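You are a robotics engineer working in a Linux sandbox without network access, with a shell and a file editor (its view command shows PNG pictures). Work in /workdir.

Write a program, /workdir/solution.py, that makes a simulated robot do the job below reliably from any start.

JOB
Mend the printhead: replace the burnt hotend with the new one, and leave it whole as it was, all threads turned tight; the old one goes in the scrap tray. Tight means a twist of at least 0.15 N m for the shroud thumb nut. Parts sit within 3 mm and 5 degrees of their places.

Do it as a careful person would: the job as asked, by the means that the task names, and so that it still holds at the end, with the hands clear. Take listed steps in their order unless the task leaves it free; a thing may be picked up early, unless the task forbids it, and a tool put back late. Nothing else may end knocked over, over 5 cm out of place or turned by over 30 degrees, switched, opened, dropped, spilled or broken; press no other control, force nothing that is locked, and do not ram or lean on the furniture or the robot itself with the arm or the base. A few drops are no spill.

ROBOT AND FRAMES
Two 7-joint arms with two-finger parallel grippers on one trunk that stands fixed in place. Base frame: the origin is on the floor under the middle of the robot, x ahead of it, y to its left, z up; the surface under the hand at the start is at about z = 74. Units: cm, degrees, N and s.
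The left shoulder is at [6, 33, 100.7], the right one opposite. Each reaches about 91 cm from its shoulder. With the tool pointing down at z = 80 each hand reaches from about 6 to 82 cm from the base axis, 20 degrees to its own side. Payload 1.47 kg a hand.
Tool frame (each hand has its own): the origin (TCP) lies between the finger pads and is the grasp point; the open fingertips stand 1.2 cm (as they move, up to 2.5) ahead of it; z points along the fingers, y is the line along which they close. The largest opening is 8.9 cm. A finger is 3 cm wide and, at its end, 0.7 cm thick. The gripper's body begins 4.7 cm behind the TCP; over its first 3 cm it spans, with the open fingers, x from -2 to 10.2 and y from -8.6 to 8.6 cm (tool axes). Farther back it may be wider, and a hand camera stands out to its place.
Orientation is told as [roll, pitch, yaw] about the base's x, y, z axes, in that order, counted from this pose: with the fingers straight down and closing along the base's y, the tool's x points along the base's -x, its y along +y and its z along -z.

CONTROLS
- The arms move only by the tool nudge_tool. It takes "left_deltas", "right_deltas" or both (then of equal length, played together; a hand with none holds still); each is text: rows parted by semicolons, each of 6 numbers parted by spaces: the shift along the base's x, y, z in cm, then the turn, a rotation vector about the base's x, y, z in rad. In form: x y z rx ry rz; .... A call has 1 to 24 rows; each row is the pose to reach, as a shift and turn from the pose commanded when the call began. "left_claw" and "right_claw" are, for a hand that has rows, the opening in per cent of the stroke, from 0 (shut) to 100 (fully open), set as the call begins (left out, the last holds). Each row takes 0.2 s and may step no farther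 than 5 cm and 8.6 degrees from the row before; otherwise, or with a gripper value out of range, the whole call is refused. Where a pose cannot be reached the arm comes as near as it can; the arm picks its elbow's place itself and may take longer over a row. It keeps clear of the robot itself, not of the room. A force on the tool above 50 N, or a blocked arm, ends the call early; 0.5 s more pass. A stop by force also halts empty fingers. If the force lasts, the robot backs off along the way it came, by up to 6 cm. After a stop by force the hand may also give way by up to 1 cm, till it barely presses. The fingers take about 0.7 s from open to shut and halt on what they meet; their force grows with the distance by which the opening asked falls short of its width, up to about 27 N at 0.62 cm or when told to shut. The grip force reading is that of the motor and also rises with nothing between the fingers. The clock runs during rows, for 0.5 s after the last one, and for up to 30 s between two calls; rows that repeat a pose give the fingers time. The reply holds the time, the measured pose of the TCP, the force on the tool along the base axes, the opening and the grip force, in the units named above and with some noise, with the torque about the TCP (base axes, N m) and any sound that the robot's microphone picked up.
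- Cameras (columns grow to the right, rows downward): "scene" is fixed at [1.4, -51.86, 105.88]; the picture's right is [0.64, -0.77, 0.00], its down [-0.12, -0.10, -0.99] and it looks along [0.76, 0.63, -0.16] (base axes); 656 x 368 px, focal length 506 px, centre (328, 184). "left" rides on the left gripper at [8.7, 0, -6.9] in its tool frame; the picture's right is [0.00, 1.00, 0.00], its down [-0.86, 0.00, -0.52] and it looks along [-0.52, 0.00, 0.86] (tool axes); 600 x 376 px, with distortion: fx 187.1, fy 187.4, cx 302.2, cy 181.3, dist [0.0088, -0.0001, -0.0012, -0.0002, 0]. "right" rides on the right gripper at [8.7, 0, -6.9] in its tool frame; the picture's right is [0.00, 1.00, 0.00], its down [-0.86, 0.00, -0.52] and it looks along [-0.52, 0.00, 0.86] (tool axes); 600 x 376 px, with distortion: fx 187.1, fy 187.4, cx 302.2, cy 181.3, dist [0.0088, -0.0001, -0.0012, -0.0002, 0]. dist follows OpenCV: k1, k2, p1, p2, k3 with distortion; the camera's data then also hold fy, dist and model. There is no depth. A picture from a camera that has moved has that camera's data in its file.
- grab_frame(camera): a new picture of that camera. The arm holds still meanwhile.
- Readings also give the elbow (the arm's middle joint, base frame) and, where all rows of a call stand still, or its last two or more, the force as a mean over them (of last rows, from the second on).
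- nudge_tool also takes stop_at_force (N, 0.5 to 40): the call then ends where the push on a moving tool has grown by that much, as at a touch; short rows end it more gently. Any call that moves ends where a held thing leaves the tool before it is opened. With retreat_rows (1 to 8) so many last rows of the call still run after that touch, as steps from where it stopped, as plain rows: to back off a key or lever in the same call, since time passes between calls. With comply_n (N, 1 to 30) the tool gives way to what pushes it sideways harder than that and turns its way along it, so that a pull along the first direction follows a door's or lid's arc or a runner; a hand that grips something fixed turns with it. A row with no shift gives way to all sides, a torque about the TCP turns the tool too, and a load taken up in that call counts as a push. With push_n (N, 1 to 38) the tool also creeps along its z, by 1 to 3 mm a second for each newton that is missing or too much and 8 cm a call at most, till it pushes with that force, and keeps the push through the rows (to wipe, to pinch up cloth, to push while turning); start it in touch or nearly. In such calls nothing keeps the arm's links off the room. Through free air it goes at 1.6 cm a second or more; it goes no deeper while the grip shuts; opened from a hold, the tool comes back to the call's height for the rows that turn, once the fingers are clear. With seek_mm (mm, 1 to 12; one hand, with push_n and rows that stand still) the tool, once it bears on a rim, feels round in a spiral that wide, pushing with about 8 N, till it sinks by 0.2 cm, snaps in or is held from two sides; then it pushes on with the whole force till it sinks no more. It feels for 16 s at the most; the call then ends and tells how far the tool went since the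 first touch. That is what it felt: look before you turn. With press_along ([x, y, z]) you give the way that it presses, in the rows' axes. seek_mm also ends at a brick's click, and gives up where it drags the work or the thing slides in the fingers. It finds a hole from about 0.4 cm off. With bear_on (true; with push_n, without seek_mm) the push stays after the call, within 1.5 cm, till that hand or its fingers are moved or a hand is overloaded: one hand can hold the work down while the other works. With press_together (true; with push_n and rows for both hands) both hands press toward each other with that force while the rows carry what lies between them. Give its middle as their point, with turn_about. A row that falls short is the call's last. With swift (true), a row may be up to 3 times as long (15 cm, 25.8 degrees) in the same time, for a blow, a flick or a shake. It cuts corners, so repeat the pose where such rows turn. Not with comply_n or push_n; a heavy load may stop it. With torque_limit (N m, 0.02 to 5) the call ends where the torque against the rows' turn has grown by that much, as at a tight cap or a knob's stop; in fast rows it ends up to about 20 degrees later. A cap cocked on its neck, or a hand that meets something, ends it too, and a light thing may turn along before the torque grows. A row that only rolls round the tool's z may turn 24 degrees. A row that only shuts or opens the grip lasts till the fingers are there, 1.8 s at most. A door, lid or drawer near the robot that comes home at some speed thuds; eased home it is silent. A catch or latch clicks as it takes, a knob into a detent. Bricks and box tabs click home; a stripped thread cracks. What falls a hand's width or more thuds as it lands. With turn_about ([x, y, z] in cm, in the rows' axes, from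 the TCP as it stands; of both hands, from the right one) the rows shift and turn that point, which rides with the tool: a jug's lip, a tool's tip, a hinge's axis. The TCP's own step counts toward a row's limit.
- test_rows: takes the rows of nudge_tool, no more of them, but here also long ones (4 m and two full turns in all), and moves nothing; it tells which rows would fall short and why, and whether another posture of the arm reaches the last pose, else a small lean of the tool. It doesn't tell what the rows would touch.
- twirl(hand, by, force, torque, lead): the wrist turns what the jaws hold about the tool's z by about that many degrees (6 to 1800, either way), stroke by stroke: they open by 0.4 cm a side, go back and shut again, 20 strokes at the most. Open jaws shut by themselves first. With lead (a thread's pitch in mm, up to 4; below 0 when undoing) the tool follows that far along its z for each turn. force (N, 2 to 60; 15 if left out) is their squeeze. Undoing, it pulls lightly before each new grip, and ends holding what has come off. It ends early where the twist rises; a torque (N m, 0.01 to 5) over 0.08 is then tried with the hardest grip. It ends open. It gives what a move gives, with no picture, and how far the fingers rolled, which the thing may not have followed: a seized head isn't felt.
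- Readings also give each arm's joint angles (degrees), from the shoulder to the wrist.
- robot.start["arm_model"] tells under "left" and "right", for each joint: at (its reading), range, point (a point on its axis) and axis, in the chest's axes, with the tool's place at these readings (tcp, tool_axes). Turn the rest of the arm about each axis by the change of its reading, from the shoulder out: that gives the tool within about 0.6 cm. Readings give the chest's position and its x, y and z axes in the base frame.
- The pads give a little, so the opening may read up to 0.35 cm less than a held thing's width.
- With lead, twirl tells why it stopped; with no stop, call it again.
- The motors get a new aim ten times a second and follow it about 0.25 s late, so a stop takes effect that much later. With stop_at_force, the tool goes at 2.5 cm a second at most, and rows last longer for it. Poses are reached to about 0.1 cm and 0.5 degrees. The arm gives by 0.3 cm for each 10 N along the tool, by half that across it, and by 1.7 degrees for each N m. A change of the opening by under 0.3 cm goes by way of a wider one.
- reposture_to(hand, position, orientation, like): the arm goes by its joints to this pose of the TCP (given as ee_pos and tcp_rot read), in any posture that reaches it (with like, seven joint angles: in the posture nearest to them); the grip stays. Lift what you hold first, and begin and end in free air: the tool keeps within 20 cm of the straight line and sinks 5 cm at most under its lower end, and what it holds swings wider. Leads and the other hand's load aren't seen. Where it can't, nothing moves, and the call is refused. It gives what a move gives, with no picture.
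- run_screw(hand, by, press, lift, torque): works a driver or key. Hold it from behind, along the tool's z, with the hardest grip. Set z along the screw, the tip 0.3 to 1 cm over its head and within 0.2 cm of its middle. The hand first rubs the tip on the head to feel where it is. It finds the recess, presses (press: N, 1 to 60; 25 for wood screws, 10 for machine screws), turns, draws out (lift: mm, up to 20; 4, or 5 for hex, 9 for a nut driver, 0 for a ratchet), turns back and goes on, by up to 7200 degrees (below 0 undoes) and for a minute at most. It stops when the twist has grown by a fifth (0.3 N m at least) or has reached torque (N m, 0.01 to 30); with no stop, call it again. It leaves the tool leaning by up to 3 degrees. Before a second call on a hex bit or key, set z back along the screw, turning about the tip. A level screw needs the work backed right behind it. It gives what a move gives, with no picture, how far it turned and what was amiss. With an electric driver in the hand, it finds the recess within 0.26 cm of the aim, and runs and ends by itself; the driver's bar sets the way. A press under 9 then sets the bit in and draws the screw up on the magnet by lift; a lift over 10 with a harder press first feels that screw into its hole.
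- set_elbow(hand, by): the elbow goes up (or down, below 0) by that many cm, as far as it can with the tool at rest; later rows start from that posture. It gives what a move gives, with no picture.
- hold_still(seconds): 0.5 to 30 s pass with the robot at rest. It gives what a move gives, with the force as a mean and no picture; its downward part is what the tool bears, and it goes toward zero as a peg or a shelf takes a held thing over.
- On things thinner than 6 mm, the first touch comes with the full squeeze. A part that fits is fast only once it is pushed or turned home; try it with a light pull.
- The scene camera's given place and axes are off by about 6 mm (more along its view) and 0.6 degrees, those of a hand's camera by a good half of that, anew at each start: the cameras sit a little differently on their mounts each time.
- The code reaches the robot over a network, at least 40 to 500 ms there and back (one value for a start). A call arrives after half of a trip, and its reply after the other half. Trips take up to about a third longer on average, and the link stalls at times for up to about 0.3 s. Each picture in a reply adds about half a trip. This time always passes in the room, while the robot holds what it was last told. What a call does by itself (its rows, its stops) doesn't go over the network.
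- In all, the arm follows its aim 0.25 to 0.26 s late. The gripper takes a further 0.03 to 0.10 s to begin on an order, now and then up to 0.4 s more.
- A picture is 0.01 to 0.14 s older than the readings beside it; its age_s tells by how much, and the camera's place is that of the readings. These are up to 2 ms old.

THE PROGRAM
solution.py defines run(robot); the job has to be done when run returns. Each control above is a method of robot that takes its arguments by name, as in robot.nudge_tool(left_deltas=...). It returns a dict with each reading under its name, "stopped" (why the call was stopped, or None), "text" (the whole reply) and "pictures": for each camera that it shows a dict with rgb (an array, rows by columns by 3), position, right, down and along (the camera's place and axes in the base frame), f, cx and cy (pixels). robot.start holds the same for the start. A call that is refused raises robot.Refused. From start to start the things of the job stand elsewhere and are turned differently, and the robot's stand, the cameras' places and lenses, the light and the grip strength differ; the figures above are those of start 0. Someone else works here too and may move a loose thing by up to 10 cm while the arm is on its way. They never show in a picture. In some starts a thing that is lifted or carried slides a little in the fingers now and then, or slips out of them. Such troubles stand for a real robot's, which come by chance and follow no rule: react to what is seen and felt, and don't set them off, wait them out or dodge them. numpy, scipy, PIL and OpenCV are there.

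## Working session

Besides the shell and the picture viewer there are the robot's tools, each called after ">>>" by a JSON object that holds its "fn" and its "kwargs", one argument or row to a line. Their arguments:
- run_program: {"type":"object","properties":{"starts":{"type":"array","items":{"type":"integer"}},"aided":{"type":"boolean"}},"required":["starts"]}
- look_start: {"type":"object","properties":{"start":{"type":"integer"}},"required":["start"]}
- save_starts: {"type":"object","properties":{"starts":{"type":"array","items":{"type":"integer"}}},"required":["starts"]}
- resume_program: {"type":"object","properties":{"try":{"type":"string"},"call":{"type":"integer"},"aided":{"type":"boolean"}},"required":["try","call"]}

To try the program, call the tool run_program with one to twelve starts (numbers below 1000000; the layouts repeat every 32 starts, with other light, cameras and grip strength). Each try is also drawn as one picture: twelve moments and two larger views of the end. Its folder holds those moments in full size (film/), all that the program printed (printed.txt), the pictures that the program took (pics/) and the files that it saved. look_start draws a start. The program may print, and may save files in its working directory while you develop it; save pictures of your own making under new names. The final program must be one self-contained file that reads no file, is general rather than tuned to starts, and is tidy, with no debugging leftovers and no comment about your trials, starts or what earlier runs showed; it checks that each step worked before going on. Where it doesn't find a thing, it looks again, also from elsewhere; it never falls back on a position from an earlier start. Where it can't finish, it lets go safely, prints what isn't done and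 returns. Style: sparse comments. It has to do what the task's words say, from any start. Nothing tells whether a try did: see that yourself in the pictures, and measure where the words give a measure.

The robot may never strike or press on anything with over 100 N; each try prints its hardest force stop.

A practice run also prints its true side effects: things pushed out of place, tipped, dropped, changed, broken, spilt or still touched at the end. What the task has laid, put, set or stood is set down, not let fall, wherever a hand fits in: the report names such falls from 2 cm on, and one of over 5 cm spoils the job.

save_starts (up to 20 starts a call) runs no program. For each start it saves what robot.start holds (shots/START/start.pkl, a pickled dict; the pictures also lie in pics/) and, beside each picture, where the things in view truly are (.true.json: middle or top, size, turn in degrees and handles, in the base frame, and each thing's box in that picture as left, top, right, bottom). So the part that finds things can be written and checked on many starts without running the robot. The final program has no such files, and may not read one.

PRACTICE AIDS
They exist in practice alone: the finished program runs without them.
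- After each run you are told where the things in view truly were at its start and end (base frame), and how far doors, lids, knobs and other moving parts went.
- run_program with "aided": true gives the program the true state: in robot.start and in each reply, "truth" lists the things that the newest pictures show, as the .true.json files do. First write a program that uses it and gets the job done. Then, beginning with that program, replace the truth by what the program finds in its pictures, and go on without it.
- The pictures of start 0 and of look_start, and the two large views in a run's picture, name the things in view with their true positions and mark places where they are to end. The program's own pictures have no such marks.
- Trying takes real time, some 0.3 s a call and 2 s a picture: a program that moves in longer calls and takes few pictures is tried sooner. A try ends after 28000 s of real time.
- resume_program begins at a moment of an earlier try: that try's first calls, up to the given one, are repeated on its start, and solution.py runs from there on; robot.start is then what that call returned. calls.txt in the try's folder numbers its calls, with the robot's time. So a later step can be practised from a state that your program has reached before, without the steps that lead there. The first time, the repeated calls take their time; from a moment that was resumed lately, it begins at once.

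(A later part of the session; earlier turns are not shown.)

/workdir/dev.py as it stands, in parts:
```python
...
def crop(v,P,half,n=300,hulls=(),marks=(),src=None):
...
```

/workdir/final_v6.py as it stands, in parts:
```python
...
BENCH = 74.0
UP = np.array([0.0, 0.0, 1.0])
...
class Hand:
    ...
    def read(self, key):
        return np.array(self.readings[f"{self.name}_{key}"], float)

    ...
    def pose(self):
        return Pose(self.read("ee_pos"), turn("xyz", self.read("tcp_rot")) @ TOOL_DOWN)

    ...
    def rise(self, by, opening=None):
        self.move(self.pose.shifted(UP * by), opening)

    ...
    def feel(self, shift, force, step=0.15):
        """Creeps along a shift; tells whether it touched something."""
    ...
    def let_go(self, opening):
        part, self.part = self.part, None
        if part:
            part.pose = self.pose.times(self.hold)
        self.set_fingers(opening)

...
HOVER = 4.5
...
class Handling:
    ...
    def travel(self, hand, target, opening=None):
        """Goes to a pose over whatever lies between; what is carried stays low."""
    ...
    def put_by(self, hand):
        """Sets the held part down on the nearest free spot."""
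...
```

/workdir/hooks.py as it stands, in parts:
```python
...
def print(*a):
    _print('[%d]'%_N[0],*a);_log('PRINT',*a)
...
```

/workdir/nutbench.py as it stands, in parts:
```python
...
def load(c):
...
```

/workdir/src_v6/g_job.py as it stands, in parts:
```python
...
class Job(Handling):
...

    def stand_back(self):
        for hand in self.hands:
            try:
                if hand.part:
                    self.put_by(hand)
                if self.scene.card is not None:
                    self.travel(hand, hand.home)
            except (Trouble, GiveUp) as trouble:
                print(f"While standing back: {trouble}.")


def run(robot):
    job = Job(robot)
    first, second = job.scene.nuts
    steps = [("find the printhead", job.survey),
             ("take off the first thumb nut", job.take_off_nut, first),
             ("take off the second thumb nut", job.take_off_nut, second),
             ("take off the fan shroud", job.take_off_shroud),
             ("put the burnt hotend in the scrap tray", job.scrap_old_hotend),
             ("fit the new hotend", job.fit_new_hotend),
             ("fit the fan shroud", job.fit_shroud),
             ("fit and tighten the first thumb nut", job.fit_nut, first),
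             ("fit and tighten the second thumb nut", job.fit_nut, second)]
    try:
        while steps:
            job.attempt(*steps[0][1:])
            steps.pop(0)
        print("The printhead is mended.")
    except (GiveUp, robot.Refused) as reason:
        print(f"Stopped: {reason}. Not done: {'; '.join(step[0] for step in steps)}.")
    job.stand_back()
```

View /workdir/v/a.png

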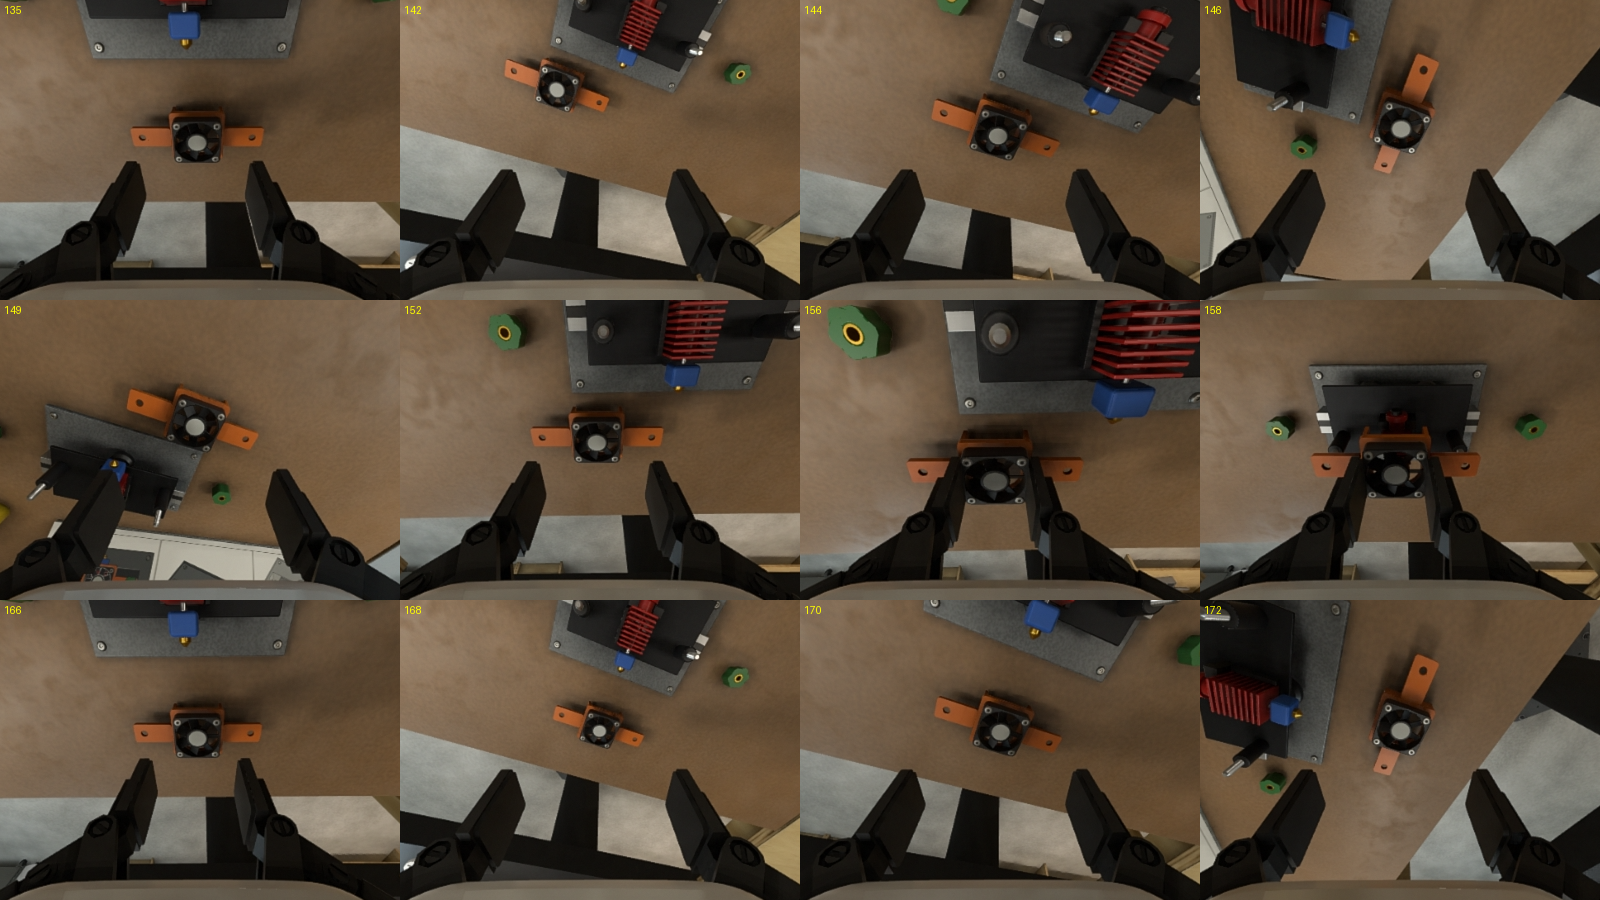

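```bash
cd /workdir && python3 - <<'E'
from ed import *
s=open('src/g_job.py').read()
a=s.index('    def stand_back(self):');b=s.index('\n\ndef run(robot):')
s=s[:a]+'''    def stand_back(self):
        """What is still held goes onto a free spot, or else is lowered where it is."""
        for hand in self.hands:
            with suppress(Trouble, GiveUp):
                if hand.part:
                    self.put_by(hand)
            try:
                if hand.part:
                    hand.feel(UP * (BENCH - hand.pose.p[2]), 3, step=0.3)
                    hand.let_go(hand.width + 1.2)
                    hand.rise(HOVER)
                if self.scene.card is not None:
                    self.travel(hand, hand.home)
            except Trouble as trouble:
                print(f"While standing back: {trouble}.")
'''+s[b:]
open('src/g_job.py','w').write(s)
E
python3 build.py dev extra=x_drop.py
```

```text
1594 lines
```

>>> {"fn": "run_program", "kwargs": {
  "starts": [97,120,148,149,150,151,153,154,155,156,157,159],
  "aided": true
}}

```text
start 97: the program ran to its end; ended at 955 s after 314 calls; force stops 0; side effects: none; picture: runs/037_start97/film.png
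truly, at the start (base frame, cm): new hotend middle [60.5, -6.7, 75.1], turned 175.0 degrees; fan shroud middle [66.5, 10.5, 79.1], turned -90.0 degrees; shroud thumb nut middle [66.5, 15.3, 80.4], turned -90.0 degrees; shroud thumb nut middle [66.5, 5.7, 80.4], turned -90.0 degrees; burnt hotend middle [66.2, 10.5, 78.0], turned -90.0 degrees; scrap top [76.6, -12.4, 74.4], turned -91.0 degrees
truly, at the end (base frame, cm): new hotend middle [66.2, 10.5, 78.0], turned -90.0 degrees; fan shroud middle [66.5, 10.5, 79.1], turned -90.0 degrees; shroud thumb nut middle [66.5, 15.3, 80.8], turned 107.0 degrees; shroud thumb nut middle [66.5, 5.7, 80.8], turned 138.0 degrees; burnt hotend middle [75.1, -14.2, 75.5], turned 166.0 degrees; scrap top [76.6, -12.4, 74.4], turned -91.0 degrees
[29] Trying again: DROP in lift thumb nut at [0.1, 4.8, 8.7].
[77] Trying again: DROP in lift fan shroud at [-0.0, -0.1, 6.2].
[130] Trying again: DROP burnt hotend at [8.4, -25.1, 5.0].
[172] Trying again: DROP fan shroud at [-6.1, 3.7, 7.4].
[211] Trying again: the fingers did not get hold of the fan shroud.
[242] Trying again: DROP thumb nut at [0.1, 6.6, 8.5].
[292] Trying again: DROP thumb nut at [-6.6, -4.5, 3.9].
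[312] The printhead is mended.

start 120: the program ran to its end; ended at 1230 s after 392 calls; force stops 0; side effects: none; picture: runs/037_start120/film.png
truly, at the start (base frame, cm): new hotend middle [59.7, -1.7, 75.1], turned -30.0 degrees; fan shroud middle [71.5, 20.5, 79.1], turned -90.0 degrees; shroud thumb nut middle [71.5, 25.3, 80.4], turned -90.0 degrees; shroud thumb nut middle [71.5, 15.7, 80.4], turned -90.0 degrees; burnt hotend middle [71.2, 20.5, 78.0], turned -90.0 degrees; scrap top [75.2, 1.4, 74.4], turned 101.0 degrees
truly, at the end (base frame, cm): new hotend middle [71.2, 20.5, 78.0], turned 90.0 degrees; fan shroud middle [71.5, 20.5, 79.1], turned -90.0 degrees; shroud thumb nut middle [71.5, 25.3, 80.8], turned -62.0 degrees; shroud thumb nut middle [71.5, 15.7, 80.8], turned 111.0 degrees; burnt hotend middle [75.2, 1.6, 75.5], turned -150.0 degrees; scrap top [75.2, 1.4, 74.4], turned 101.0 degrees
[46] Trying again: DROP thumb nut at [-3.5, -4.6, 7.4].
[84] Trying again: DROP fan shroud at [-10.8, 1.6, 3.9].
[101] Trying again: DROP burnt hotend at [-4.3, 6.4, 7.4].
[147] Trying again: DROP new hotend at [-0.9, -1.1, 7.4].
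[192] Trying again: the new hotend is not yet in hand.
[216] Trying again: DROP fan shroud at [-3.6, 0.7, 7.6].
[233] Trying again: the left hand does not get to its place.
[292] Trying again: DROP thumb nut at [4.6, 25.9, 4.9].
[342] Trying again: the thumb nut is not yet in hand.
[390] The printhead is mended.

start 148: the program ran to its end; ended at 1122 s after 344 calls; force stops 0; side effects: none; picture: runs/037_start148/film.png
truly, at the start (base frame, cm): new hotend middle [60.0, 26.9, 75.1], turned -157.0 degrees; fan shroud middle [71.5, 20.5, 79.1], turned -90.0 degrees; shroud thumb nut middle [71.5, 25.3, 80.4], turned -90.0 degrees; shroud thumb nut middle [71.5, 15.7, 80.4], turned -90.0 degrees; burnt hotend middle [71.2, 20.5, 78.0], turned -90.0 degrees; scrap top [64.8, 1.3, 74.4], turned -59.0 degrees; scrap tray middle [64.8, 1.3, 75.4], turned -59.0 degrees; stepper driver module middle [49.2, 70.0, 75.9], turned -90.0 degrees; stepper driver module middle [53.4, 70.0, 75.9], turned 90.0 degrees
truly, at the end (base frame, cm): new hotend middle [71.2, 20.5, 78.0], turned -90.0 degrees; fan shroud middle [71.5, 20.6, 79.1], turned -90.0 degrees; shroud thumb nut middle [71.5, 25.3, 80.8], turned 116.0 degrees; shroud thumb nut middle [71.5, 15.7, 80.8], turned 164.0 degrees; burnt hotend middle [64.3, 1.2, 75.5], turned -90.0 degrees; scrap top [64.8, 1.3, 74.4], turned -59.0 degrees
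[46] Trying again: DROP thumb nut at [-3.3, -4.7, 7.9].
[62] Trying again: DROP fan shroud at [-3.7, -1.0, 7.8].
[94] Trying again: DROP burnt hotend at [-0.7, -2.4, 8.6].
[173] Trying again: DROP fan shroud at [-14.0, 0.5, 8.4].
[276] Trying again: the thumb nut is not yet in hand.
[302] Trying again: DROP thumb nut at [-4.1, -5.7, 6.7].
[342] The printhead is mended.

start 149: the program ran to its end; ended at 1155 s after 360 calls; force stops 0; side effects: none; picture: runs/037_start149/film.png
truly, at the start (base frame, cm): new hotend middle [70.3, 0.5, 75.2], turned 19.0 degrees; fan shroud middle [66.5, 10.5, 79.1], turned -90.0 degrees; shroud thumb nut middle [66.5, 15.3, 80.4], turned -90.0 degrees; shroud thumb nut middle [66.5, 5.7, 80.4], turned -90.0 degrees; burnt hotend middle [66.2, 10.5, 78.0], turned -90.0 degrees; scrap top [75.4, -13.9, 74.4], turned -115.0 degrees
truly, at the end (base frame, cm): new hotend middle [66.2, 10.6, 78.0], turned 90.0 degrees; fan shroud middle [66.5, 10.5, 79.1], turned -90.0 degrees; shroud thumb nut middle [66.5, 15.3, 80.8], turned -165.0 degrees; shroud thumb nut middle [66.5, 5.7, 80.8], turned 99.0 degrees; burnt hotend middle [74.9, -14.0, 75.5], turned 0.0 degrees; scrap top [75.4, -13.9, 74.4], turned -115.0 degrees; stepper driver module middle [44.2, 60.0, 75.9], turned -90.0 degrees
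[55] Trying again: DROP fan shroud at [-0.0, 0.0, 7.7].
[87] Trying again: DROP burnt hotend at [-2.2, 1.2, 6.2].
[139] Trying again: DROP new hotend at [3.7, -9.8, 4.4].
[172] Trying again: the new hotend has slid in the fingers.
[212] Trying again: DROP fan shroud at [-1.0, -0.4, 7.7].
[262] Trying again: DROP thumb nut at [-0.2, 8.9, 5.4].
[310] Trying again: the thumb nut is not yet in hand.
[358] The printhead is mended.

start 150: the program ran to its end; ended at 1049 s after 314 calls; force stops 0; side effects: none; picture: runs/037_start150/film.png
truly, at the start (base frame, cm): new hotend middle [62.5, -5.3, 75.1], turned -98.0 degrees; fan shroud middle [66.5, 10.5, 79.1], turned -90.0 degrees; shroud thumb nut middle [66.5, 15.3, 80.4], turned -90.0 degrees; shroud thumb nut middle [66.5, 5.7, 80.4], turned -90.0 degrees; burnt hotend middle [66.2, 10.5, 78.0], turned -90.0 degrees; scrap top [84.1, -8.4, 74.4], turned -88.0 degrees
truly, at the end (base frame, cm): new hotend middle [66.2, 10.6, 78.0], turned 90.0 degrees; fan shroud middle [66.5, 10.6, 79.1], turned -90.0 degrees; shroud thumb nut middle [66.5, 15.3, 80.8], turned 121.0 degrees; shroud thumb nut middle [66.5, 5.7, 80.8], turned 176.0 degrees; burnt hotend middle [84.9, -7.9, 75.5], turned 29.0 degrees; scrap top [84.1, -8.4, 74.4], turned -88.0 degrees; stepper driver module middle [44.2, 60.0, 75.9], turned -90.0 degrees; stepper driver module middle [48.4, 60.0, 75.9], turned 90.0 degrees; stepper driver module middle [44.2, 64.5, 75.9], turned 90.0 degrees; stepper driver module middle [48.4, 64.5, 75.9], turned -90.0 degrees
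[57] Trying again: DROP in lift fan shroud at [-0.0, 0.1, 6.4].
[104] Trying again: DROP burnt hotend at [2.6, -14.3, 4.2].
[163] Trying again: DROP new hotend at [-1.5, -5.6, 8.5].
[206] Trying again: DROP fan shroud at [-5.9, 3.1, 7.2].
[292] Trying again: DROP thumb nut at [-14.6, -6.1, 4.0].
[312] The printhead is mended.

start 151: the program ran to its end; ended at 1084 s after 373 calls; force stops 0; side effects: none; picture: runs/037_start151/film.png
truly, at the start (base frame, cm): new hotend middle [55.5, 4.8, 75.1], turned -92.0 degrees; fan shroud middle [66.5, 10.5, 79.1], turned -90.0 degrees; shroud thumb nut middle [66.5, 15.3, 80.4], turned -90.0 degrees; shroud thumb nut middle [66.5, 5.7, 80.4], turned -90.0 degrees; burnt hotend middle [66.2, 10.5, 78.0], turned -90.0 degrees; scrap top [60.3, -14.5, 74.4], turned -39.0 degrees; scrap tray middle [60.3, -14.5, 75.4], turned -39.0 degrees
truly, at the end (base frame, cm): new hotend middle [66.2, 10.5, 78.0], turned -90.0 degrees; fan shroud middle [66.5, 10.5, 79.1], turned 90.0 degrees; shroud thumb nut middle [66.5, 15.3, 80.8], turned -92.0 degrees; shroud thumb nut middle [66.5, 5.7, 80.8], turned -159.0 degrees; burnt hotend middle [58.9, -14.0, 75.5], turned -45.0 degrees; scrap top [60.3, -14.5, 74.4], turned -39.0 degrees; scrap tray middle [60.3, -14.5, 75.4], turned -39.0 degrees; stepper driver module middle [44.2, 60.0, 75.9], turned -90.0 degrees; stepper driver module middle [48.4, 60.0, 75.9], turned 90.0 degrees; stepper driver module middle [44.2, 64.5, 75.9], turned 90.0 degrees; stepper driver module middle [48.4, 64.5, 75.9], turned -90.0 degrees; bed relay middle [52.6, 64.5, 76.0], turned -90.0 degrees
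[30] Trying again: DROP thumb nut at [-0.5, 12.2, 3.4].
[69] Trying again: DROP in lift burnt hotend at [-0.0, -0.0, 5.6].
[99] Trying again: DROP new hotend at [-0.2, -0.1, 6.6].
[152] Trying again: DROP fan shroud at [-4.0, 1.7, 7.6].
[178] Trying again: the fan shroud is not yet in hand.
[224] Trying again: DROP thumb nut at [-0.4, 12.2, 3.8].
[277] Trying again: DROP thumb nut at [-0.3, -8.2, 6.9].
[340] Trying again: the thumb nut is not yet in hand.
[371] The printhead is mended.

start 153: the program ran to its end; ended at 948 s after 298 calls; force stops 0; side effects: none; picture: runs/037_start153/film.png
truly, at the start (base frame, cm): new hotend middle [58.4, -4.6, 75.1], turned -65.0 degrees; fan shroud middle [71.5, 20.5, 79.1], turned -90.0 degrees; shroud thumb nut middle [71.5, 25.3, 80.4], turned -90.0 degrees; shroud thumb nut middle [71.5, 15.7, 80.4], turned -90.0 degrees; burnt hotend middle [71.2, 20.5, 78.0], turned -90.0 degrees; scrap top [77.4, -1.8, 74.4], turned -128.0 degrees
truly, at the end (base frame, cm): new hotend middle [71.2, 20.5, 78.0], turned 180.0 degrees; fan shroud middle [71.5, 20.5, 79.1], turned -91.0 degrees; shroud thumb nut middle [52.5, 63.6, 75.1], turned 96.0 degrees; shroud thumb nut middle [62.5, 14.7, 74.9], turned -32.0 degrees; burnt hotend middle [74.5, -3.5, 75.5], turned 32.0 degrees; scrap top [77.3, -1.8, 74.4], turned -128.0 degrees
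[61] Trying again: DROP fan shroud at [-3.3, 1.6, 7.7].
[99] Trying again: DROP burnt hotend at [3.2, -20.3, 5.0].
[131] Trying again: DROP new hotend at [-0.3, 0.1, 6.7].
[161] Trying again: the fingers did not get hold of the new hotend.
[175] Trying again: the fingers did not get hold of the new hotend.
[218] Trying again: DROP fan shroud at [-11.5, 1.2, 7.7].
[256] Trying again: DROP thumb nut at [0.0, 8.4, 7.5].
[296] Stopped: the thumb nut is nowhere to be seen. Not done: fit and tighten the first thumb nut; fit and tighten the second thumb nut.

start 154: the program ran to its end; ended at 868 s after 261 calls; force stops 0; side effects: none; picture: runs/037_start154/film.png
truly, at the start (base frame, cm): new hotend middle [63.7, 33.2, 75.1], turned 53.0 degrees; fan shroud middle [71.5, 20.5, 79.1], turned -90.0 degrees; shroud thumb nut middle [71.5, 25.3, 80.4], turned -90.0 degrees; shroud thumb nut middle [71.5, 15.7, 80.4], turned -90.0 degrees; burnt hotend middle [71.2, 20.5, 78.0], turned -90.0 degrees; scrap top [63.6, 1.6, 74.4], turned 153.0 degrees; scrap tray middle [63.6, 1.6, 75.4], turned 153.0 degrees
truly, at the end (base frame, cm): new hotend middle [71.2, 20.5, 78.0], turned -91.0 degrees; fan shroud middle [71.5, 20.5, 79.1], turned -90.0 degrees; shroud thumb nut middle [71.5, 25.3, 80.8], turned 85.0 degrees; shroud thumb nut middle [71.5, 15.7, 80.8], turned 131.0 degrees; burnt hotend middle [63.7, 1.7, 75.5], turned 46.0 degrees; scrap top [63.6, 1.6, 74.4], turned 153.0 degrees
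[49] Trying again: DROP in lift thumb nut at [-0.0, -4.8, 8.1].
[98] Trying again: DROP in lift burnt hotend at [-0.0, 0.0, 5.7].
[163] Trying again: DROP thumb nut at [0.1, 8.3, 7.2].
[211] Trying again: the thumb nut is not yet in hand.
[259] The printhead is mended.

start 155: the program ran to its end; ended at 1040 s after 319 calls; force stops 0; side effects: none; picture: runs/037_start155/film.png
truly, at the start (base frame, cm): new hotend middle [65.0, 24.8, 75.1], turned 12.0 degrees; fan shroud middle [66.5, 10.5, 79.1], turned -90.0 degrees; shroud thumb nut middle [66.5, 15.3, 80.4], turned -90.0 degrees; shroud thumb nut middle [66.5, 5.7, 80.4], turned -90.0 degrees; burnt hotend middle [66.2, 10.5, 78.0], turned -90.0 degrees; scrap top [75.8, -13.8, 74.4], turned -119.0 degrees; scrap tray middle [75.8, -13.8, 75.4], turned -119.0 degrees
truly, at the end (base frame, cm): new hotend middle [66.2, 10.5, 78.0], turned -90.0 degrees; fan shroud middle [66.4, 10.6, 79.1], turned -90.0 degrees; shroud thumb nut middle [66.5, 15.3, 80.8], turned -158.0 degrees; shroud thumb nut middle [66.5, 5.7, 80.8], turned 124.0 degrees; burnt hotend middle [75.3, -15.1, 75.5], turned -151.0 degrees; scrap top [75.8, -13.8, 74.4], turned -119.0 degrees
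[31] Trying again: DROP in lift thumb nut at [0.1, 4.8, 8.6].
[82] Trying again: DROP fan shroud at [-4.9, -0.0, 7.1].
[105] Trying again: DROP in lift burnt hotend at [0.1, 0.0, 5.3].
[140] Trying again: DROP new hotend at [-0.4, 2.2, 8.5].
[219] Trying again: DROP fan shroud at [-8.4, 0.7, 6.5].
[270] Trying again: DROP thumb nut at [-3.7, 6.6, 8.0].
[280] Trying again: the thumb nut is not where it was.
[317] The printhead is mended.

start 156: the program ran to its end; ended at 1083 s after 341 calls; force stops 0; side effects: none; picture: runs/037_start156/film.png
truly, at the start (base frame, cm): new hotend middle [56.6, 4.9, 75.1], turned -137.0 degrees; fan shroud middle [66.5, 15.5, 79.1], turned -90.0 degrees; shroud thumb nut middle [66.5, 20.3, 80.4], turned -90.0 degrees; shroud thumb nut middle [66.5, 10.7, 80.4], turned -90.0 degrees; burnt hotend middle [66.2, 15.5, 78.0], turned -90.0 degrees; scrap top [69.7, -7.6, 74.4], turned -91.0 degrees; scrap tray middle [69.7, -7.6, 75.4], turned -91.0 degrees
truly, at the end (base frame, cm): new hotend middle [66.2, 15.5, 78.0], turned -90.0 degrees; fan shroud middle [66.4, 15.6, 79.1], turned -90.0 degrees; shroud thumb nut middle [66.5, 20.3, 80.8], turned -4.0 degrees; shroud thumb nut middle [66.5, 10.7, 80.8], turned 167.0 degrees; burnt hotend middle [69.4, -7.9, 75.5], turned -89.0 degrees; scrap top [69.7, -7.7, 74.4], turned -90.0 degrees
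[31] Trying again: DROP in lift thumb nut at [-0.1, 4.8, 8.7].
[51] Trying again: DROP thumb nut at [0.1, -6.7, 8.3].
[85] Trying again: DROP fan shroud at [-3.9, 7.1, 6.4].
[110] Trying again: DROP in lift burnt hotend at [0.0, -0.0, 4.8].
[156] Trying again: DROP fan shroud at [-9.6, 9.9, 5.5].
[243] Trying again: DROP thumb nut at [0.0, 4.7, 8.5].
[292] Trying again: DROP thumb nut at [-5.0, -16.9, 4.2].
[339] The printhead is mended.

start 157: the program ran to its end; ended at 997 s after 320 calls; force stops 0; side effects: none; picture: runs/037_start157/film.png
truly, at the start (base frame, cm): new hotend middle [49.0, -14.3, 75.1], turned -179.0 degrees; fan shroud middle [66.5, 5.5, 79.1], turned -90.0 degrees; shroud thumb nut middle [66.5, 10.3, 80.4], turned -90.0 degrees; shroud thumb nut middle [66.5, 0.7, 80.4], turned -90.0 degrees; burnt hotend middle [66.2, 5.5, 78.0], turned -90.0 degrees; scrap top [61.4, -11.5, 74.4], turned 82.0 degrees; scrap tray middle [61.4, -11.5, 75.4], turned 82.0 degrees
truly, at the end (base frame, cm): new hotend middle [66.2, 5.5, 78.0], turned -90.0 degrees; fan shroud middle [66.5, 5.6, 79.1], turned -90.0 degrees; shroud thumb nut middle [66.5, 10.3, 80.8], turned 18.0 degrees; shroud thumb nut middle [66.5, 0.7, 80.8], turned 158.0 degrees; burnt hotend middle [60.7, -13.2, 75.5], turned 3.0 degrees; scrap top [61.1, -13.0, 74.4], turned 82.0 degrees; stepper driver module middle [44.2, 55.0, 75.9], turned -90.0 degrees; stepper driver module middle [48.4, 55.0, 75.9], turned 90.0 degrees; scrap tray middle [61.1, -13.0, 75.4], turned 82.0 degrees; stepper driver module middle [48.4, 59.5, 75.9], turned -90.0 degrees; bed relay middle [52.6, 59.5, 76.0], turned -90.0 degrees
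[44] Trying again: DROP thumb nut at [-5.0, -4.7, 6.7].
[60] Trying again: DROP fan shroud at [-5.1, -0.0, 6.3].
[82] Trying again: DROP burnt hotend at [-2.3, -8.5, 7.0].
[136] Trying again: DROP fan shroud at [-14.7, 1.2, 4.5].
[195] Trying again: DROP thumb nut at [0.1, 6.6, 8.3].
[229] Trying again: the thumb nut is not yet in hand.
[274] Trying again: DROP thumb nut at [-14.8, -3.2, 4.8].
[317] The printhead is mended.

start 159: the program ran to its end; ended at 533 s after 101 calls; force stops 0; side effects: ph shroud on the floor; picture: runs/037_start159/film.png
truly, at the start (base frame, cm): new hotend middle [74.7, 5.3, 75.1], turned 146.0 degrees; fan shroud middle [66.5, 5.5, 79.1], turned -90.0 degrees; shroud thumb nut middle [66.5, 10.3, 80.4], turned -90.0 degrees; shroud thumb nut middle [66.5, 0.7, 80.4], turned -90.0 degrees; burnt hotend middle [66.2, 5.5, 78.0], turned -90.0 degrees; scrap top [57.5, -17.2, 74.4], turned -76.0 degrees; scrap tray middle [57.5, -17.2, 75.4], turned -76.0 degrees
truly, at the end (base frame, cm): new hotend middle [74.7, 5.3, 75.1], turned 146.0 degrees; fan shroud middle [26.9, 8.5, 2.9], turned -147.0 degrees; shroud thumb nut middle [66.3, 17.4, 74.9], turned -36.0 degrees; shroud thumb nut middle [57.4, 0.7, 74.9], turned -57.0 degrees; burnt hotend middle [66.2, 5.5, 78.0], turned -90.0 degrees; scrap top [57.5, -17.2, 74.4], turned -76.0 degrees; scrap tray middle [57.5, -17.2, 75.4], turned -76.0 degrees; stepper driver module middle [44.2, 55.0, 75.9], turned -90.0 degrees; stepper driver module middle [48.4, 55.0, 75.9], turned 90.0 degrees; flat fuse middle [52.6, 55.0, 75.7], turned -90.0 degrees; stepper driver module middle [44.2, 59.5, 75.9], turned 90.0 degrees; stepper driver module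 middle [48.4, 59.5, 75.9], turned -90.0 degrees; bed relay middle [52.6, 59.5, 76.0], turned -90.0 degrees; stepper driver module middle [44.2, 64.0, 75.9], turned -90.0 degrees; terminal plug middle [56.8, 59.5, 75.8], turned -90.0 degrees; flat fuse middle [48.4, 64.0, 75.7], turned -90.0 degrees
[64] Trying again: DROP fan shroud at [-3.1, 1.7, 8.4].
[99] Stopped: the fan shroud is nowhere to be seen. Not done: take off the fan shroud; put the burnt hotend in the scrap tray; fit the new hotend; fit the fan shroud; fit and tighten the first thumb nut; fit and tighten the second thumb nut.
```

```bash
cd /workdir && cat lg.sh; ./lg.sh 037_159 55 75 | cut -c1-200; cat look.py
```

```text
#!/bin/bash
# lg.sh run from to [all]
awk -v a=$2 -v b=$3 '{ if ($1 ~ /^[0-9]+$/) n=$1; if (n>=a && n<=b) print }' runs/${1/_/_start}/log.txt | sed -e "s/truth //; s/ nudge//; s/row [0-9]* (.* hand): the force on the tool changed.*/TOUCH/; s/{'claw': [0-9.]*}//; s/shroud thumb //; s/, /,/g; s/        /   /; s/ t\[-\?0\.[0-9],-\?0\.[0-9]\]//g" | cut -c1-170
  55  443.3 l 15 [57.43,0.78,77.25] y-54.3 w 2.21 G 28.0 F [-1.1,-0.1,1.0] J7 147.5 J [47.0,42.0,-18.0] {'force': 2.5}   TOUCH
  56  444.7 l 2 [57.43,0.78,77.25] y-54.3 w 3.48 G 0.1 F [-0.5,0.1,0.5] J7 147.5 J [47.0,42.0,-18.0]   
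  57  446.4 l 5 [57.41,0.82,81.72] y-54.3 w 3.48 G 0.1 F [0.2,-0.5,-0.7] J7 148.5 J [48.0,37.0,-20.0]   
  58 look left
   nut [57.4,0.7,74.9] -57.0 0 [74.0,75.7] in tool [-0.07,-0.05,6.82]
   fit green [57.44,0.69,74.85] y-54.7 moved [0.01,-0.08,0.0] score 0.86
STEP 4 take_off_shroud after call 58 real 571
     == take fan shroud left (0,False,0,0) cost 0.3
  59  451.4 l 19 [66.55,5.48,85.0] y179.6 w 5.67 G 0.0 F [-0.6,0.0,0.2] J7 25.1 J [23.0,45.0,3.0]   
  60  453.9 l 9 [66.5,5.45,82.14] y179.6 w 5.67 G 0.0 F [0.1,-0.1,-0.2] J7 25.3 J [23.0,47.0,3.0] {'force': 5.0}  
  61  455.7 l 2 [66.48,5.46,82.13] y179.6 w 3.99 G 27.8 F [-1.1,0.4,0.6] J7 25.3 J [23.0,47.0,3.0]   
  62  458.5 l 10 [66.54,5.43,83.96] y179.6 w 3.99 G 27.7 F [-0.2,0.0,-1.4] J7 25.3 J [23.0,46.0,3.0] {'force': 12.0}  
  63  460.4 l 5 [63.4,7.14,85.44] y179.6 w 3.99 G 27.7 F [0.2,0.3,0.2] J7 25.1 J [22.0,37.0,3.0]   
  64  461.7 l 2 [63.41,7.14,85.44] y179.6 w 5.46 G 0.0 F [-0.2,-0.2,0.0] J7 25.1 J [22.0,37.0,3.0]   
PRINT Trying again: DROP fan shroud at [-3.1,1.7,8.4].
  65  463.7 l 6 [65.25,7.89,89.52] y-159.9 w 8.86 G 0.1 F [1.1,-0.3,0.5] J7 42.7 J [24.0,38.0,-1.0]   
  66 look left
   burnt hotend [66.2,5.5,78.0] -90.0 0 [76.9,79.1] in tool [0.09,2.57,11.52]
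  67  467.8 l 15 [64.15,5.25,89.53] y109.9 w 8.86 G 0.0 F [-0.9,0.1,0.7] J7 -38.9 J [15.0,39.0,15.0]   
  68 look left
   burnt hotend [66.2,5.5,78.0] -90.0 0 [76.9,79.1] in tool [0.46,-1.99,11.53]
  69  471.9 l 15 [61.48,6.4,89.5] y20.0 w 8.86 G 0.0 F [0.2,-0.6,-1.2] J7 -122.5 J [2.0,36.0,32.0]   
  70 look left
   burnt hotend [66.2,5.5,78.0] -90.0 0 [76.9,79.1] in tool [-4.07,-2.48,11.52]
  71  477.0 l 20 [67.27,6.07,90.36] y168.7 w 8.86 G 0.0 F [0.3,0.2,0.1] J7 14.0 J [21.0,44.0,4.0]   
  72  479.1 l 7 [68.5,6.23,90.34] y-160.3 w 8.86 G 0.2 F [0.0,-0.7,-0.9] J7 42.4 J [24.0,48.0,-1.0]   
  73 look left
   burnt hotend [66.2,5.5,78.0] -90.0 0 [76.9,79.1] in tool [-2.35,-0.13,12.35]
  74  483.2 l 15 [67.23,3.38,90.51] y110.3 w 8.86 G 0.2 F [0.3,0.6,0.1] J7 -39.2 J [18.0,49.0,14.0]   
  75 look left
   burnt hotend [66.2,5.5,78.0] -90.0 0 [76.9,79.1] in tool [-2.35,0.25,12.51]
from dev import *
ims=[]
for a in sys.argv[1:]:
    r,n=a.split(':');r=r.replace('_','_start')
    for k in n.split(','):ims+=both(RV(r,int(k)))
sheet(ims,4)
```

View /workdir/runs/037_start159/film.png

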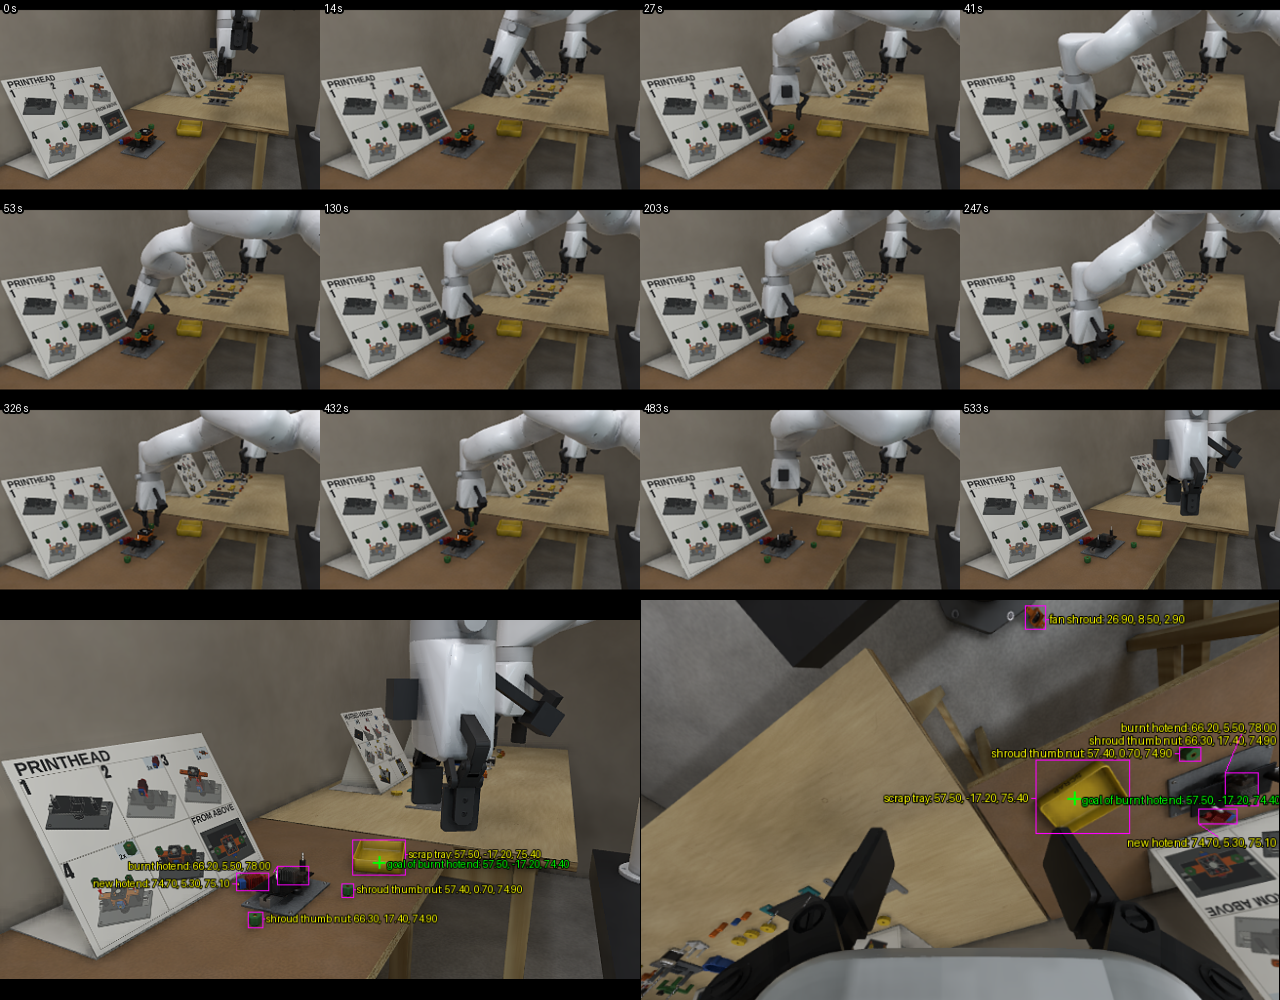

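```bash
cd /workdir && ./lg.sh 037_153 254 298 | grep -v "^   [a-z]" | cut -c1-120 | head -70; python3 - <<'E'
import pickle,glob
from PIL import Image, ImageDraw
fs=sorted(glob.glob('runs/037_start153/v0*.pkl'))[-8:]
im=Image.new('RGB',(600*3,376*3))
for i,f in enumerate(fs):
    d=pickle.load(open(f,'rb'));p=Image.fromarray(d['pic']['rgb']);ImageDraw.Draw(p).text((4,4),f[-8:-4],fill=(255,255,0))
    im.paste(p,(i%3*600,i//3*376))
im.save('v/a.png')
E
```

```text
 254 look left
     == seen_hold cpu 0.0 [-0.04,0.01,2.22]
 255  859.6 l 9 [71.65,28.79,83.73] y114.6 w 2.19 G 28.0 F [-0.3,-0.4,0.2] J7 -50.3 J [-14.0,48.0,27.0]   
 256  860.9 l 2 [71.65,28.81,83.74] y114.6 w 3.69 G 0.1 F [-0.2,1.2,0.8] J7 -50.5 J [-14.0,48.0,28.0]   
PRINT Trying again: DROP thumb nut at [0.0,8.4,7.5].
 257  864.0 l 12 [70.21,27.32,89.37] y49.9 w 8.87 G 0.0 F [0.4,-0.4,-0.9] J7 -109.5 J [-22.0,45.0,42.0]   
 258 look left
 259  868.1 l 15 [73.23,27.44,89.49] y140.1 w 8.87 G 0.0 F [0.4,-0.1,0.2] J7 -27.0 J [-8.0,48.0,23.0]   
 260 look left
 261  873.1 l 20 [74.32,49.74,94.54] y-82.2 t[13.8,-4.4] w 8.87 G 0.1 F [0.3,-0.6,0.1] J7 79.7 J [-16.0,39.0,1.0]   
 262  876.2 l 12 [75.0,61.44,96.87] y-10.3 t[0.2,-22.0] w 8.87 G 0.0 F [-0.1,-0.2,0.2] J7 135.6 J [-21.0,46.0,-9.0]   
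 263 look left
     == recognise cpu 0.0 None
 264  881.3 l 20 [72.94,30.52,89.61] y-130.1 w 8.87 G 0.1 F [-0.3,-0.5,0.4] J7 55.3 J [-3.0,46.0,9.0]   
 265  882.2 l 1 [72.98,30.43,89.38] y-130.1 w 8.87 G 0.0 F [-0.1,0.8,0.1] J7 55.5 J [-3.0,46.0,9.0]   
 266 look left
 267  887.3 l 20 [70.58,22.89,90.28] y82.4 w 8.87 G 0.1 F [0.0,0.1,0.2] J7 -75.9 J [-13.0,46.0,36.0]   
 268  890.2 l 11 [69.54,19.81,90.3] y20.1 w 8.87 G 0.0 F [0.3,-0.1,-0.5] J7 -131.1 J [-17.0,48.0,47.0]   
 269 look left
 270  894.2 l 15 [72.29,18.41,90.52] y109.8 w 8.87 G 0.1 F [0.2,0.7,-0.7] J7 -48.0 J [-3.0,51.0,29.0]   
 271 look left
 272  898.3 l 15 [73.54,21.23,90.47] y-159.9 w 8.87 G 0.0 F [-0.4,-0.3,0.9] J7 35.0 J [2.0,51.0,16.0]   
 273 look left
 274  903.3 l 20 [58.39,17.55,96.79] y66.2 t[-11.9,-8.0] w 8.87 G 0.0 F [-0.1,-0.4,-0.3] J7 -84.6 J [-23.0,8.0,44.0]   
 275  906.0 l 10 [52.05,16.02,98.98] y10.2 t[-0.1,-19.9] w 8.87 G 0.1 F [-0.5,-0.4,0.3] J7 -145.0 J [-23.0,-12.0,45.0]  
 276 look left
 277  909.4 l 12 [35.66,30.02,100.18] y29.7 w 8.87 G 0.0 F [0.6,0.1,0.0] J7 -157.3 J [-19.0,-38.0,20.0]   
 278  910.9 l repos 1 [35.99,29.96,99.97] y29.7 w 8.87 G 0.0 F [0.7,-0.6,0.2] J7 -143.6 J [8.0,-35.0,-2.0]   
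 279  914.0 r 12 [51.9,-16.06,98.99] y-10.2 t[0.0,-20.1] w 8.89 G 0.1 F [0.0,-0.3,-0.3] J7 -137.3 J [14.0,-8.0,10.0]   
 280 look right
 281  917.4 r 12 [36.04,-30.01,99.97] y-29.8 w 8.89 G 0.2 F [0.0,-0.6,0.3] J7 -143.3 J [8.0,-35.0,-2.0]   
 282  918.3 r repos 1 [36.06,-30.0,99.96] y-29.8 w 8.89 G 0.0 F [0.4,0.3,-0.3] J7 -143.3 J [8.0,-35.0,-2.0]   
 283  921.4 l 12 [55.91,24.04,96.05] y24.8 t[0.3,-25.0] w 8.87 G 0.1 F [1.0,0.1,0.1] J7 -122.6 J [6.0,-4.0,9.0]   
 284 look left
 285  924.8 l 12 [36.15,29.94,100.01] y30.0 w 8.87 G 0.1 F [-0.4,0.0,-0.2] J7 -143.4 J [8.0,-35.0,-1.0]   
 286  925.8 l repos 1 [36.01,30.03,100.0] y29.9 w 8.87 G 0.1 F [0.2,0.8,0.3] J7 -143.4 J [7.0,-35.0,-1.0]   
 287  928.9 r 12 [56.02,-24.08,96.12] y-25.3 t[0.3,-25.0] w 8.89 G 0.0 F [-0.4,0.1,0.3] J7 -122.3 J [7.0,-4.0,8.0]   
 288 look right
 289  932.3 r 12 [35.95,-29.77,99.89] y-29.7 w 8.89 G 0.1 F [0.7,-0.5,0.8] J7 -143.1 J [8.0,-35.0,-1.0]   
 290  933.2 r repos 1 [36.02,-30.02,99.96] y-29.7 w 8.89 G 0.1 F [0.3,-0.6,0.1] J7 -143.4 J [8.0,-35.0,-2.0]   
 291  936.2 l 11 [44.93,12.89,102.0] y10.1 t[-0.1,-9.8] w 8.87 G 0.1 F [-0.3,0.2,-1.0] J7 -139.3 J [18.0,-14.0,12.0]   
 292 look left
 293  939.4 l 11 [35.97,30.11,100.11] y30.1 w 8.87 G 0.0 F [-0.7,0.5,-0.4] J7 -142.3 J [9.0,-35.0,-3.0]   
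 294  940.3 l repos 1 [35.99,29.96,100.01] y30.1 w 8.87 G 0.1 F [-0.4,-0.2,-0.6] J7 -143.0 J [8.0,-35.0,-1.0]   
 295  943.2 r 11 [44.89,-12.99,102.19] y-9.7 t[0.4,-9.8] w 8.89 G 0.1 F [0.2,0.1,-0.1] J7 -140.0 J [18.0,-14.0,11.0]   
 296 look right
PRINT Stopped: the thumb nut is nowhere to be seen. Not done: fit and tighten the first thumb nut; fit and tighten the s
 297  944.6 l 2 [35.99,29.99,100.02] y30.1 w 8.87 G 0.0 F [-0.2,-0.2,-0.5] J7 -143.4 J [8.0,-35.0,-2.0]   
 298  947.5 r 11 [36.13,-29.91,99.98] y-30.1 w 8.89 G 0.1 F [-0.3,0.9,-0.6] J7 -141.9 J [10.0,-35.0,-3.0]   
END real 1107
```

View /workdir/v/a.png

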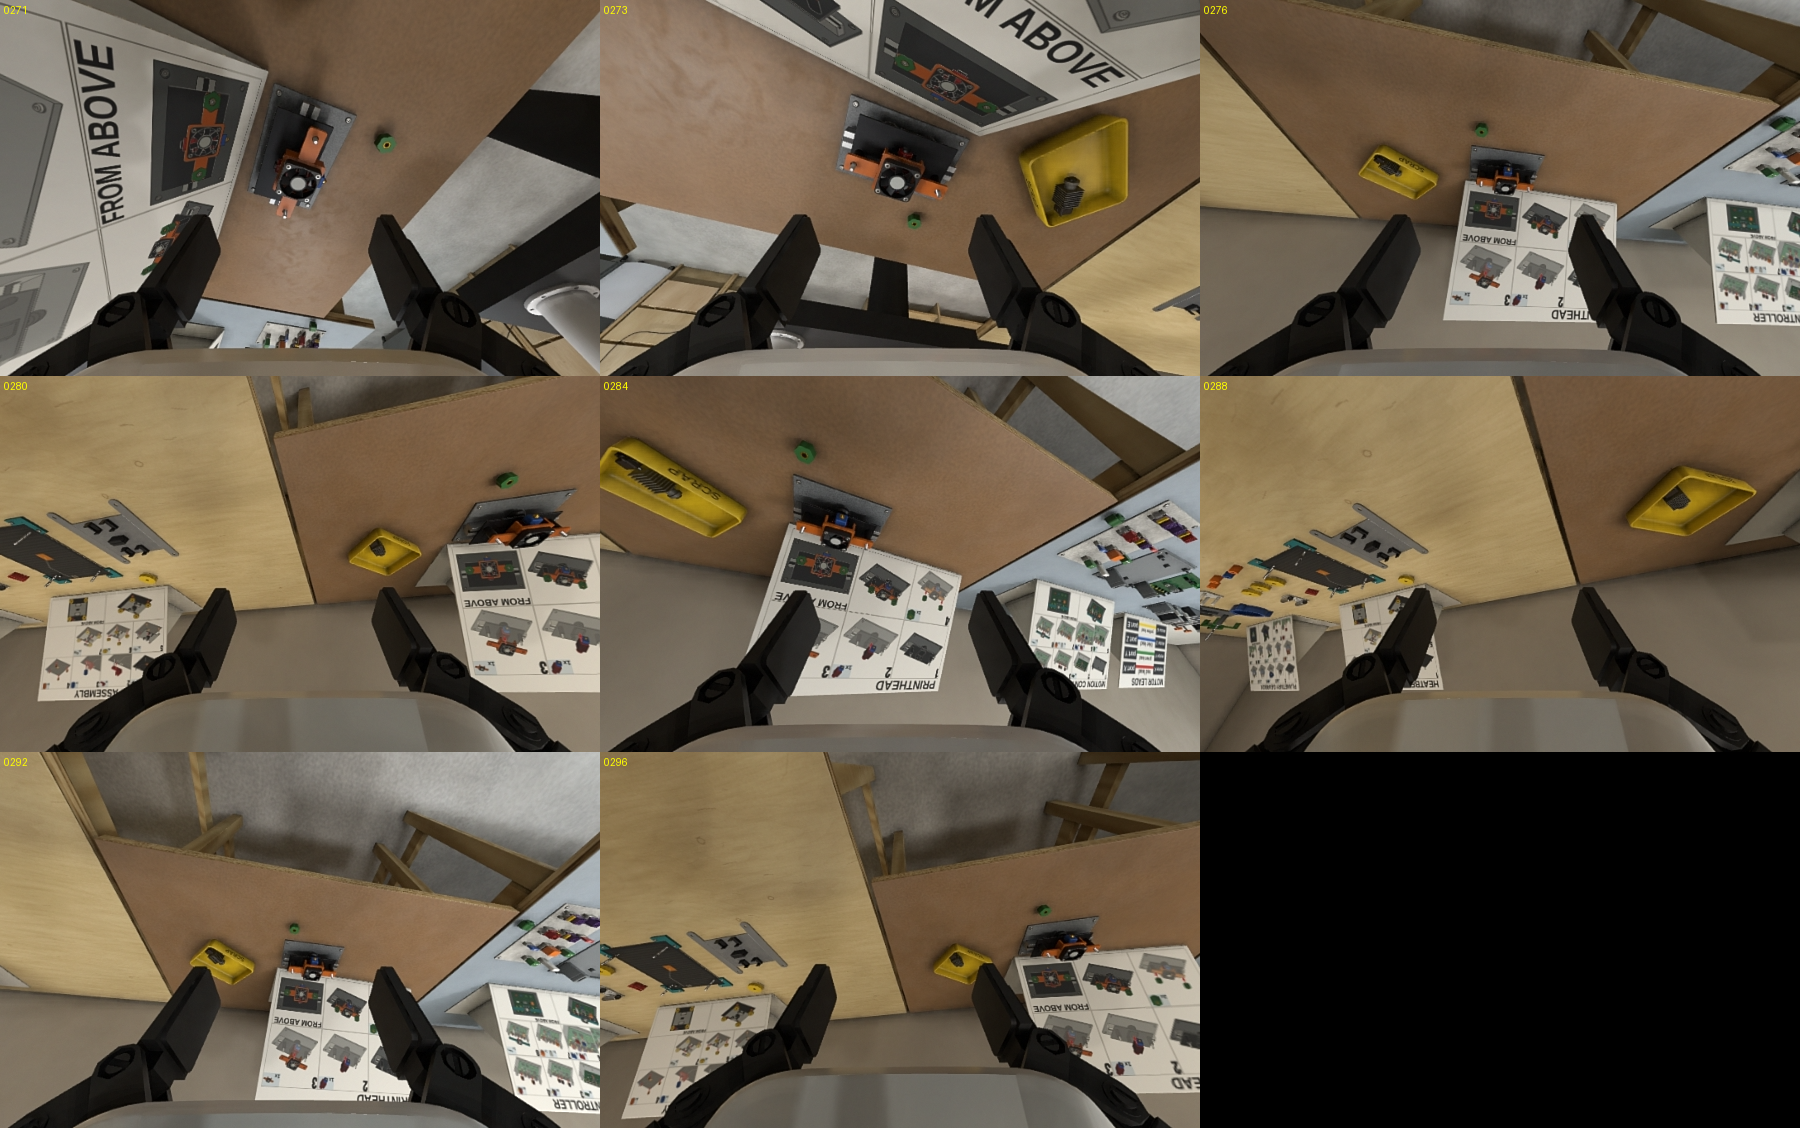

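```bash
cd /workdir && cat > /tmp/cmp.py <<'E'
import pickle,glob,re,numpy as np
from PIL import Image, ImageDraw
def last_look_before(run,step):
    L=open(f'runs/{run}/log.txt').read().splitlines()
    i=next(k for k,l in enumerate(L) if l.startswith('STEP %d'%step))
    return [int(l.split()[0]) for l in L[:i] if ' look ' in l]
items=[('037_start97',7),('037_start120',7),('037_start153',7),('037_start149',7),('037_start97',8),('037_start151',8)]
im=Image.new('RGB',(600*3,500*2))
for i,(r,s) in enumerate(items):
    n=last_look_before(r,s)[-1]
    d=pickle.load(open(f'runs/{r}/v{n:04d}.pkl','rb'));p=Image.fromarray(d['pic']['rgb'])
    p=p.crop((230,130,374,250) if s==7 else (200,110,404,280)).resize((600,500),Image.LANCZOS)
    y=[t['yaw'] for t in d['truth'] if t['name']==('new hotend' if s==7 else 'fan shroud')]
    ImageDraw.Draw(p).text((4,4),f'{r} {n} {y}',fill=(255,255,0))
    im.paste(p,(i%3*600,i//3*500))
im.save('v/a.png')
E
python3 /tmp/cmp.py
```

```text
(no output)
```

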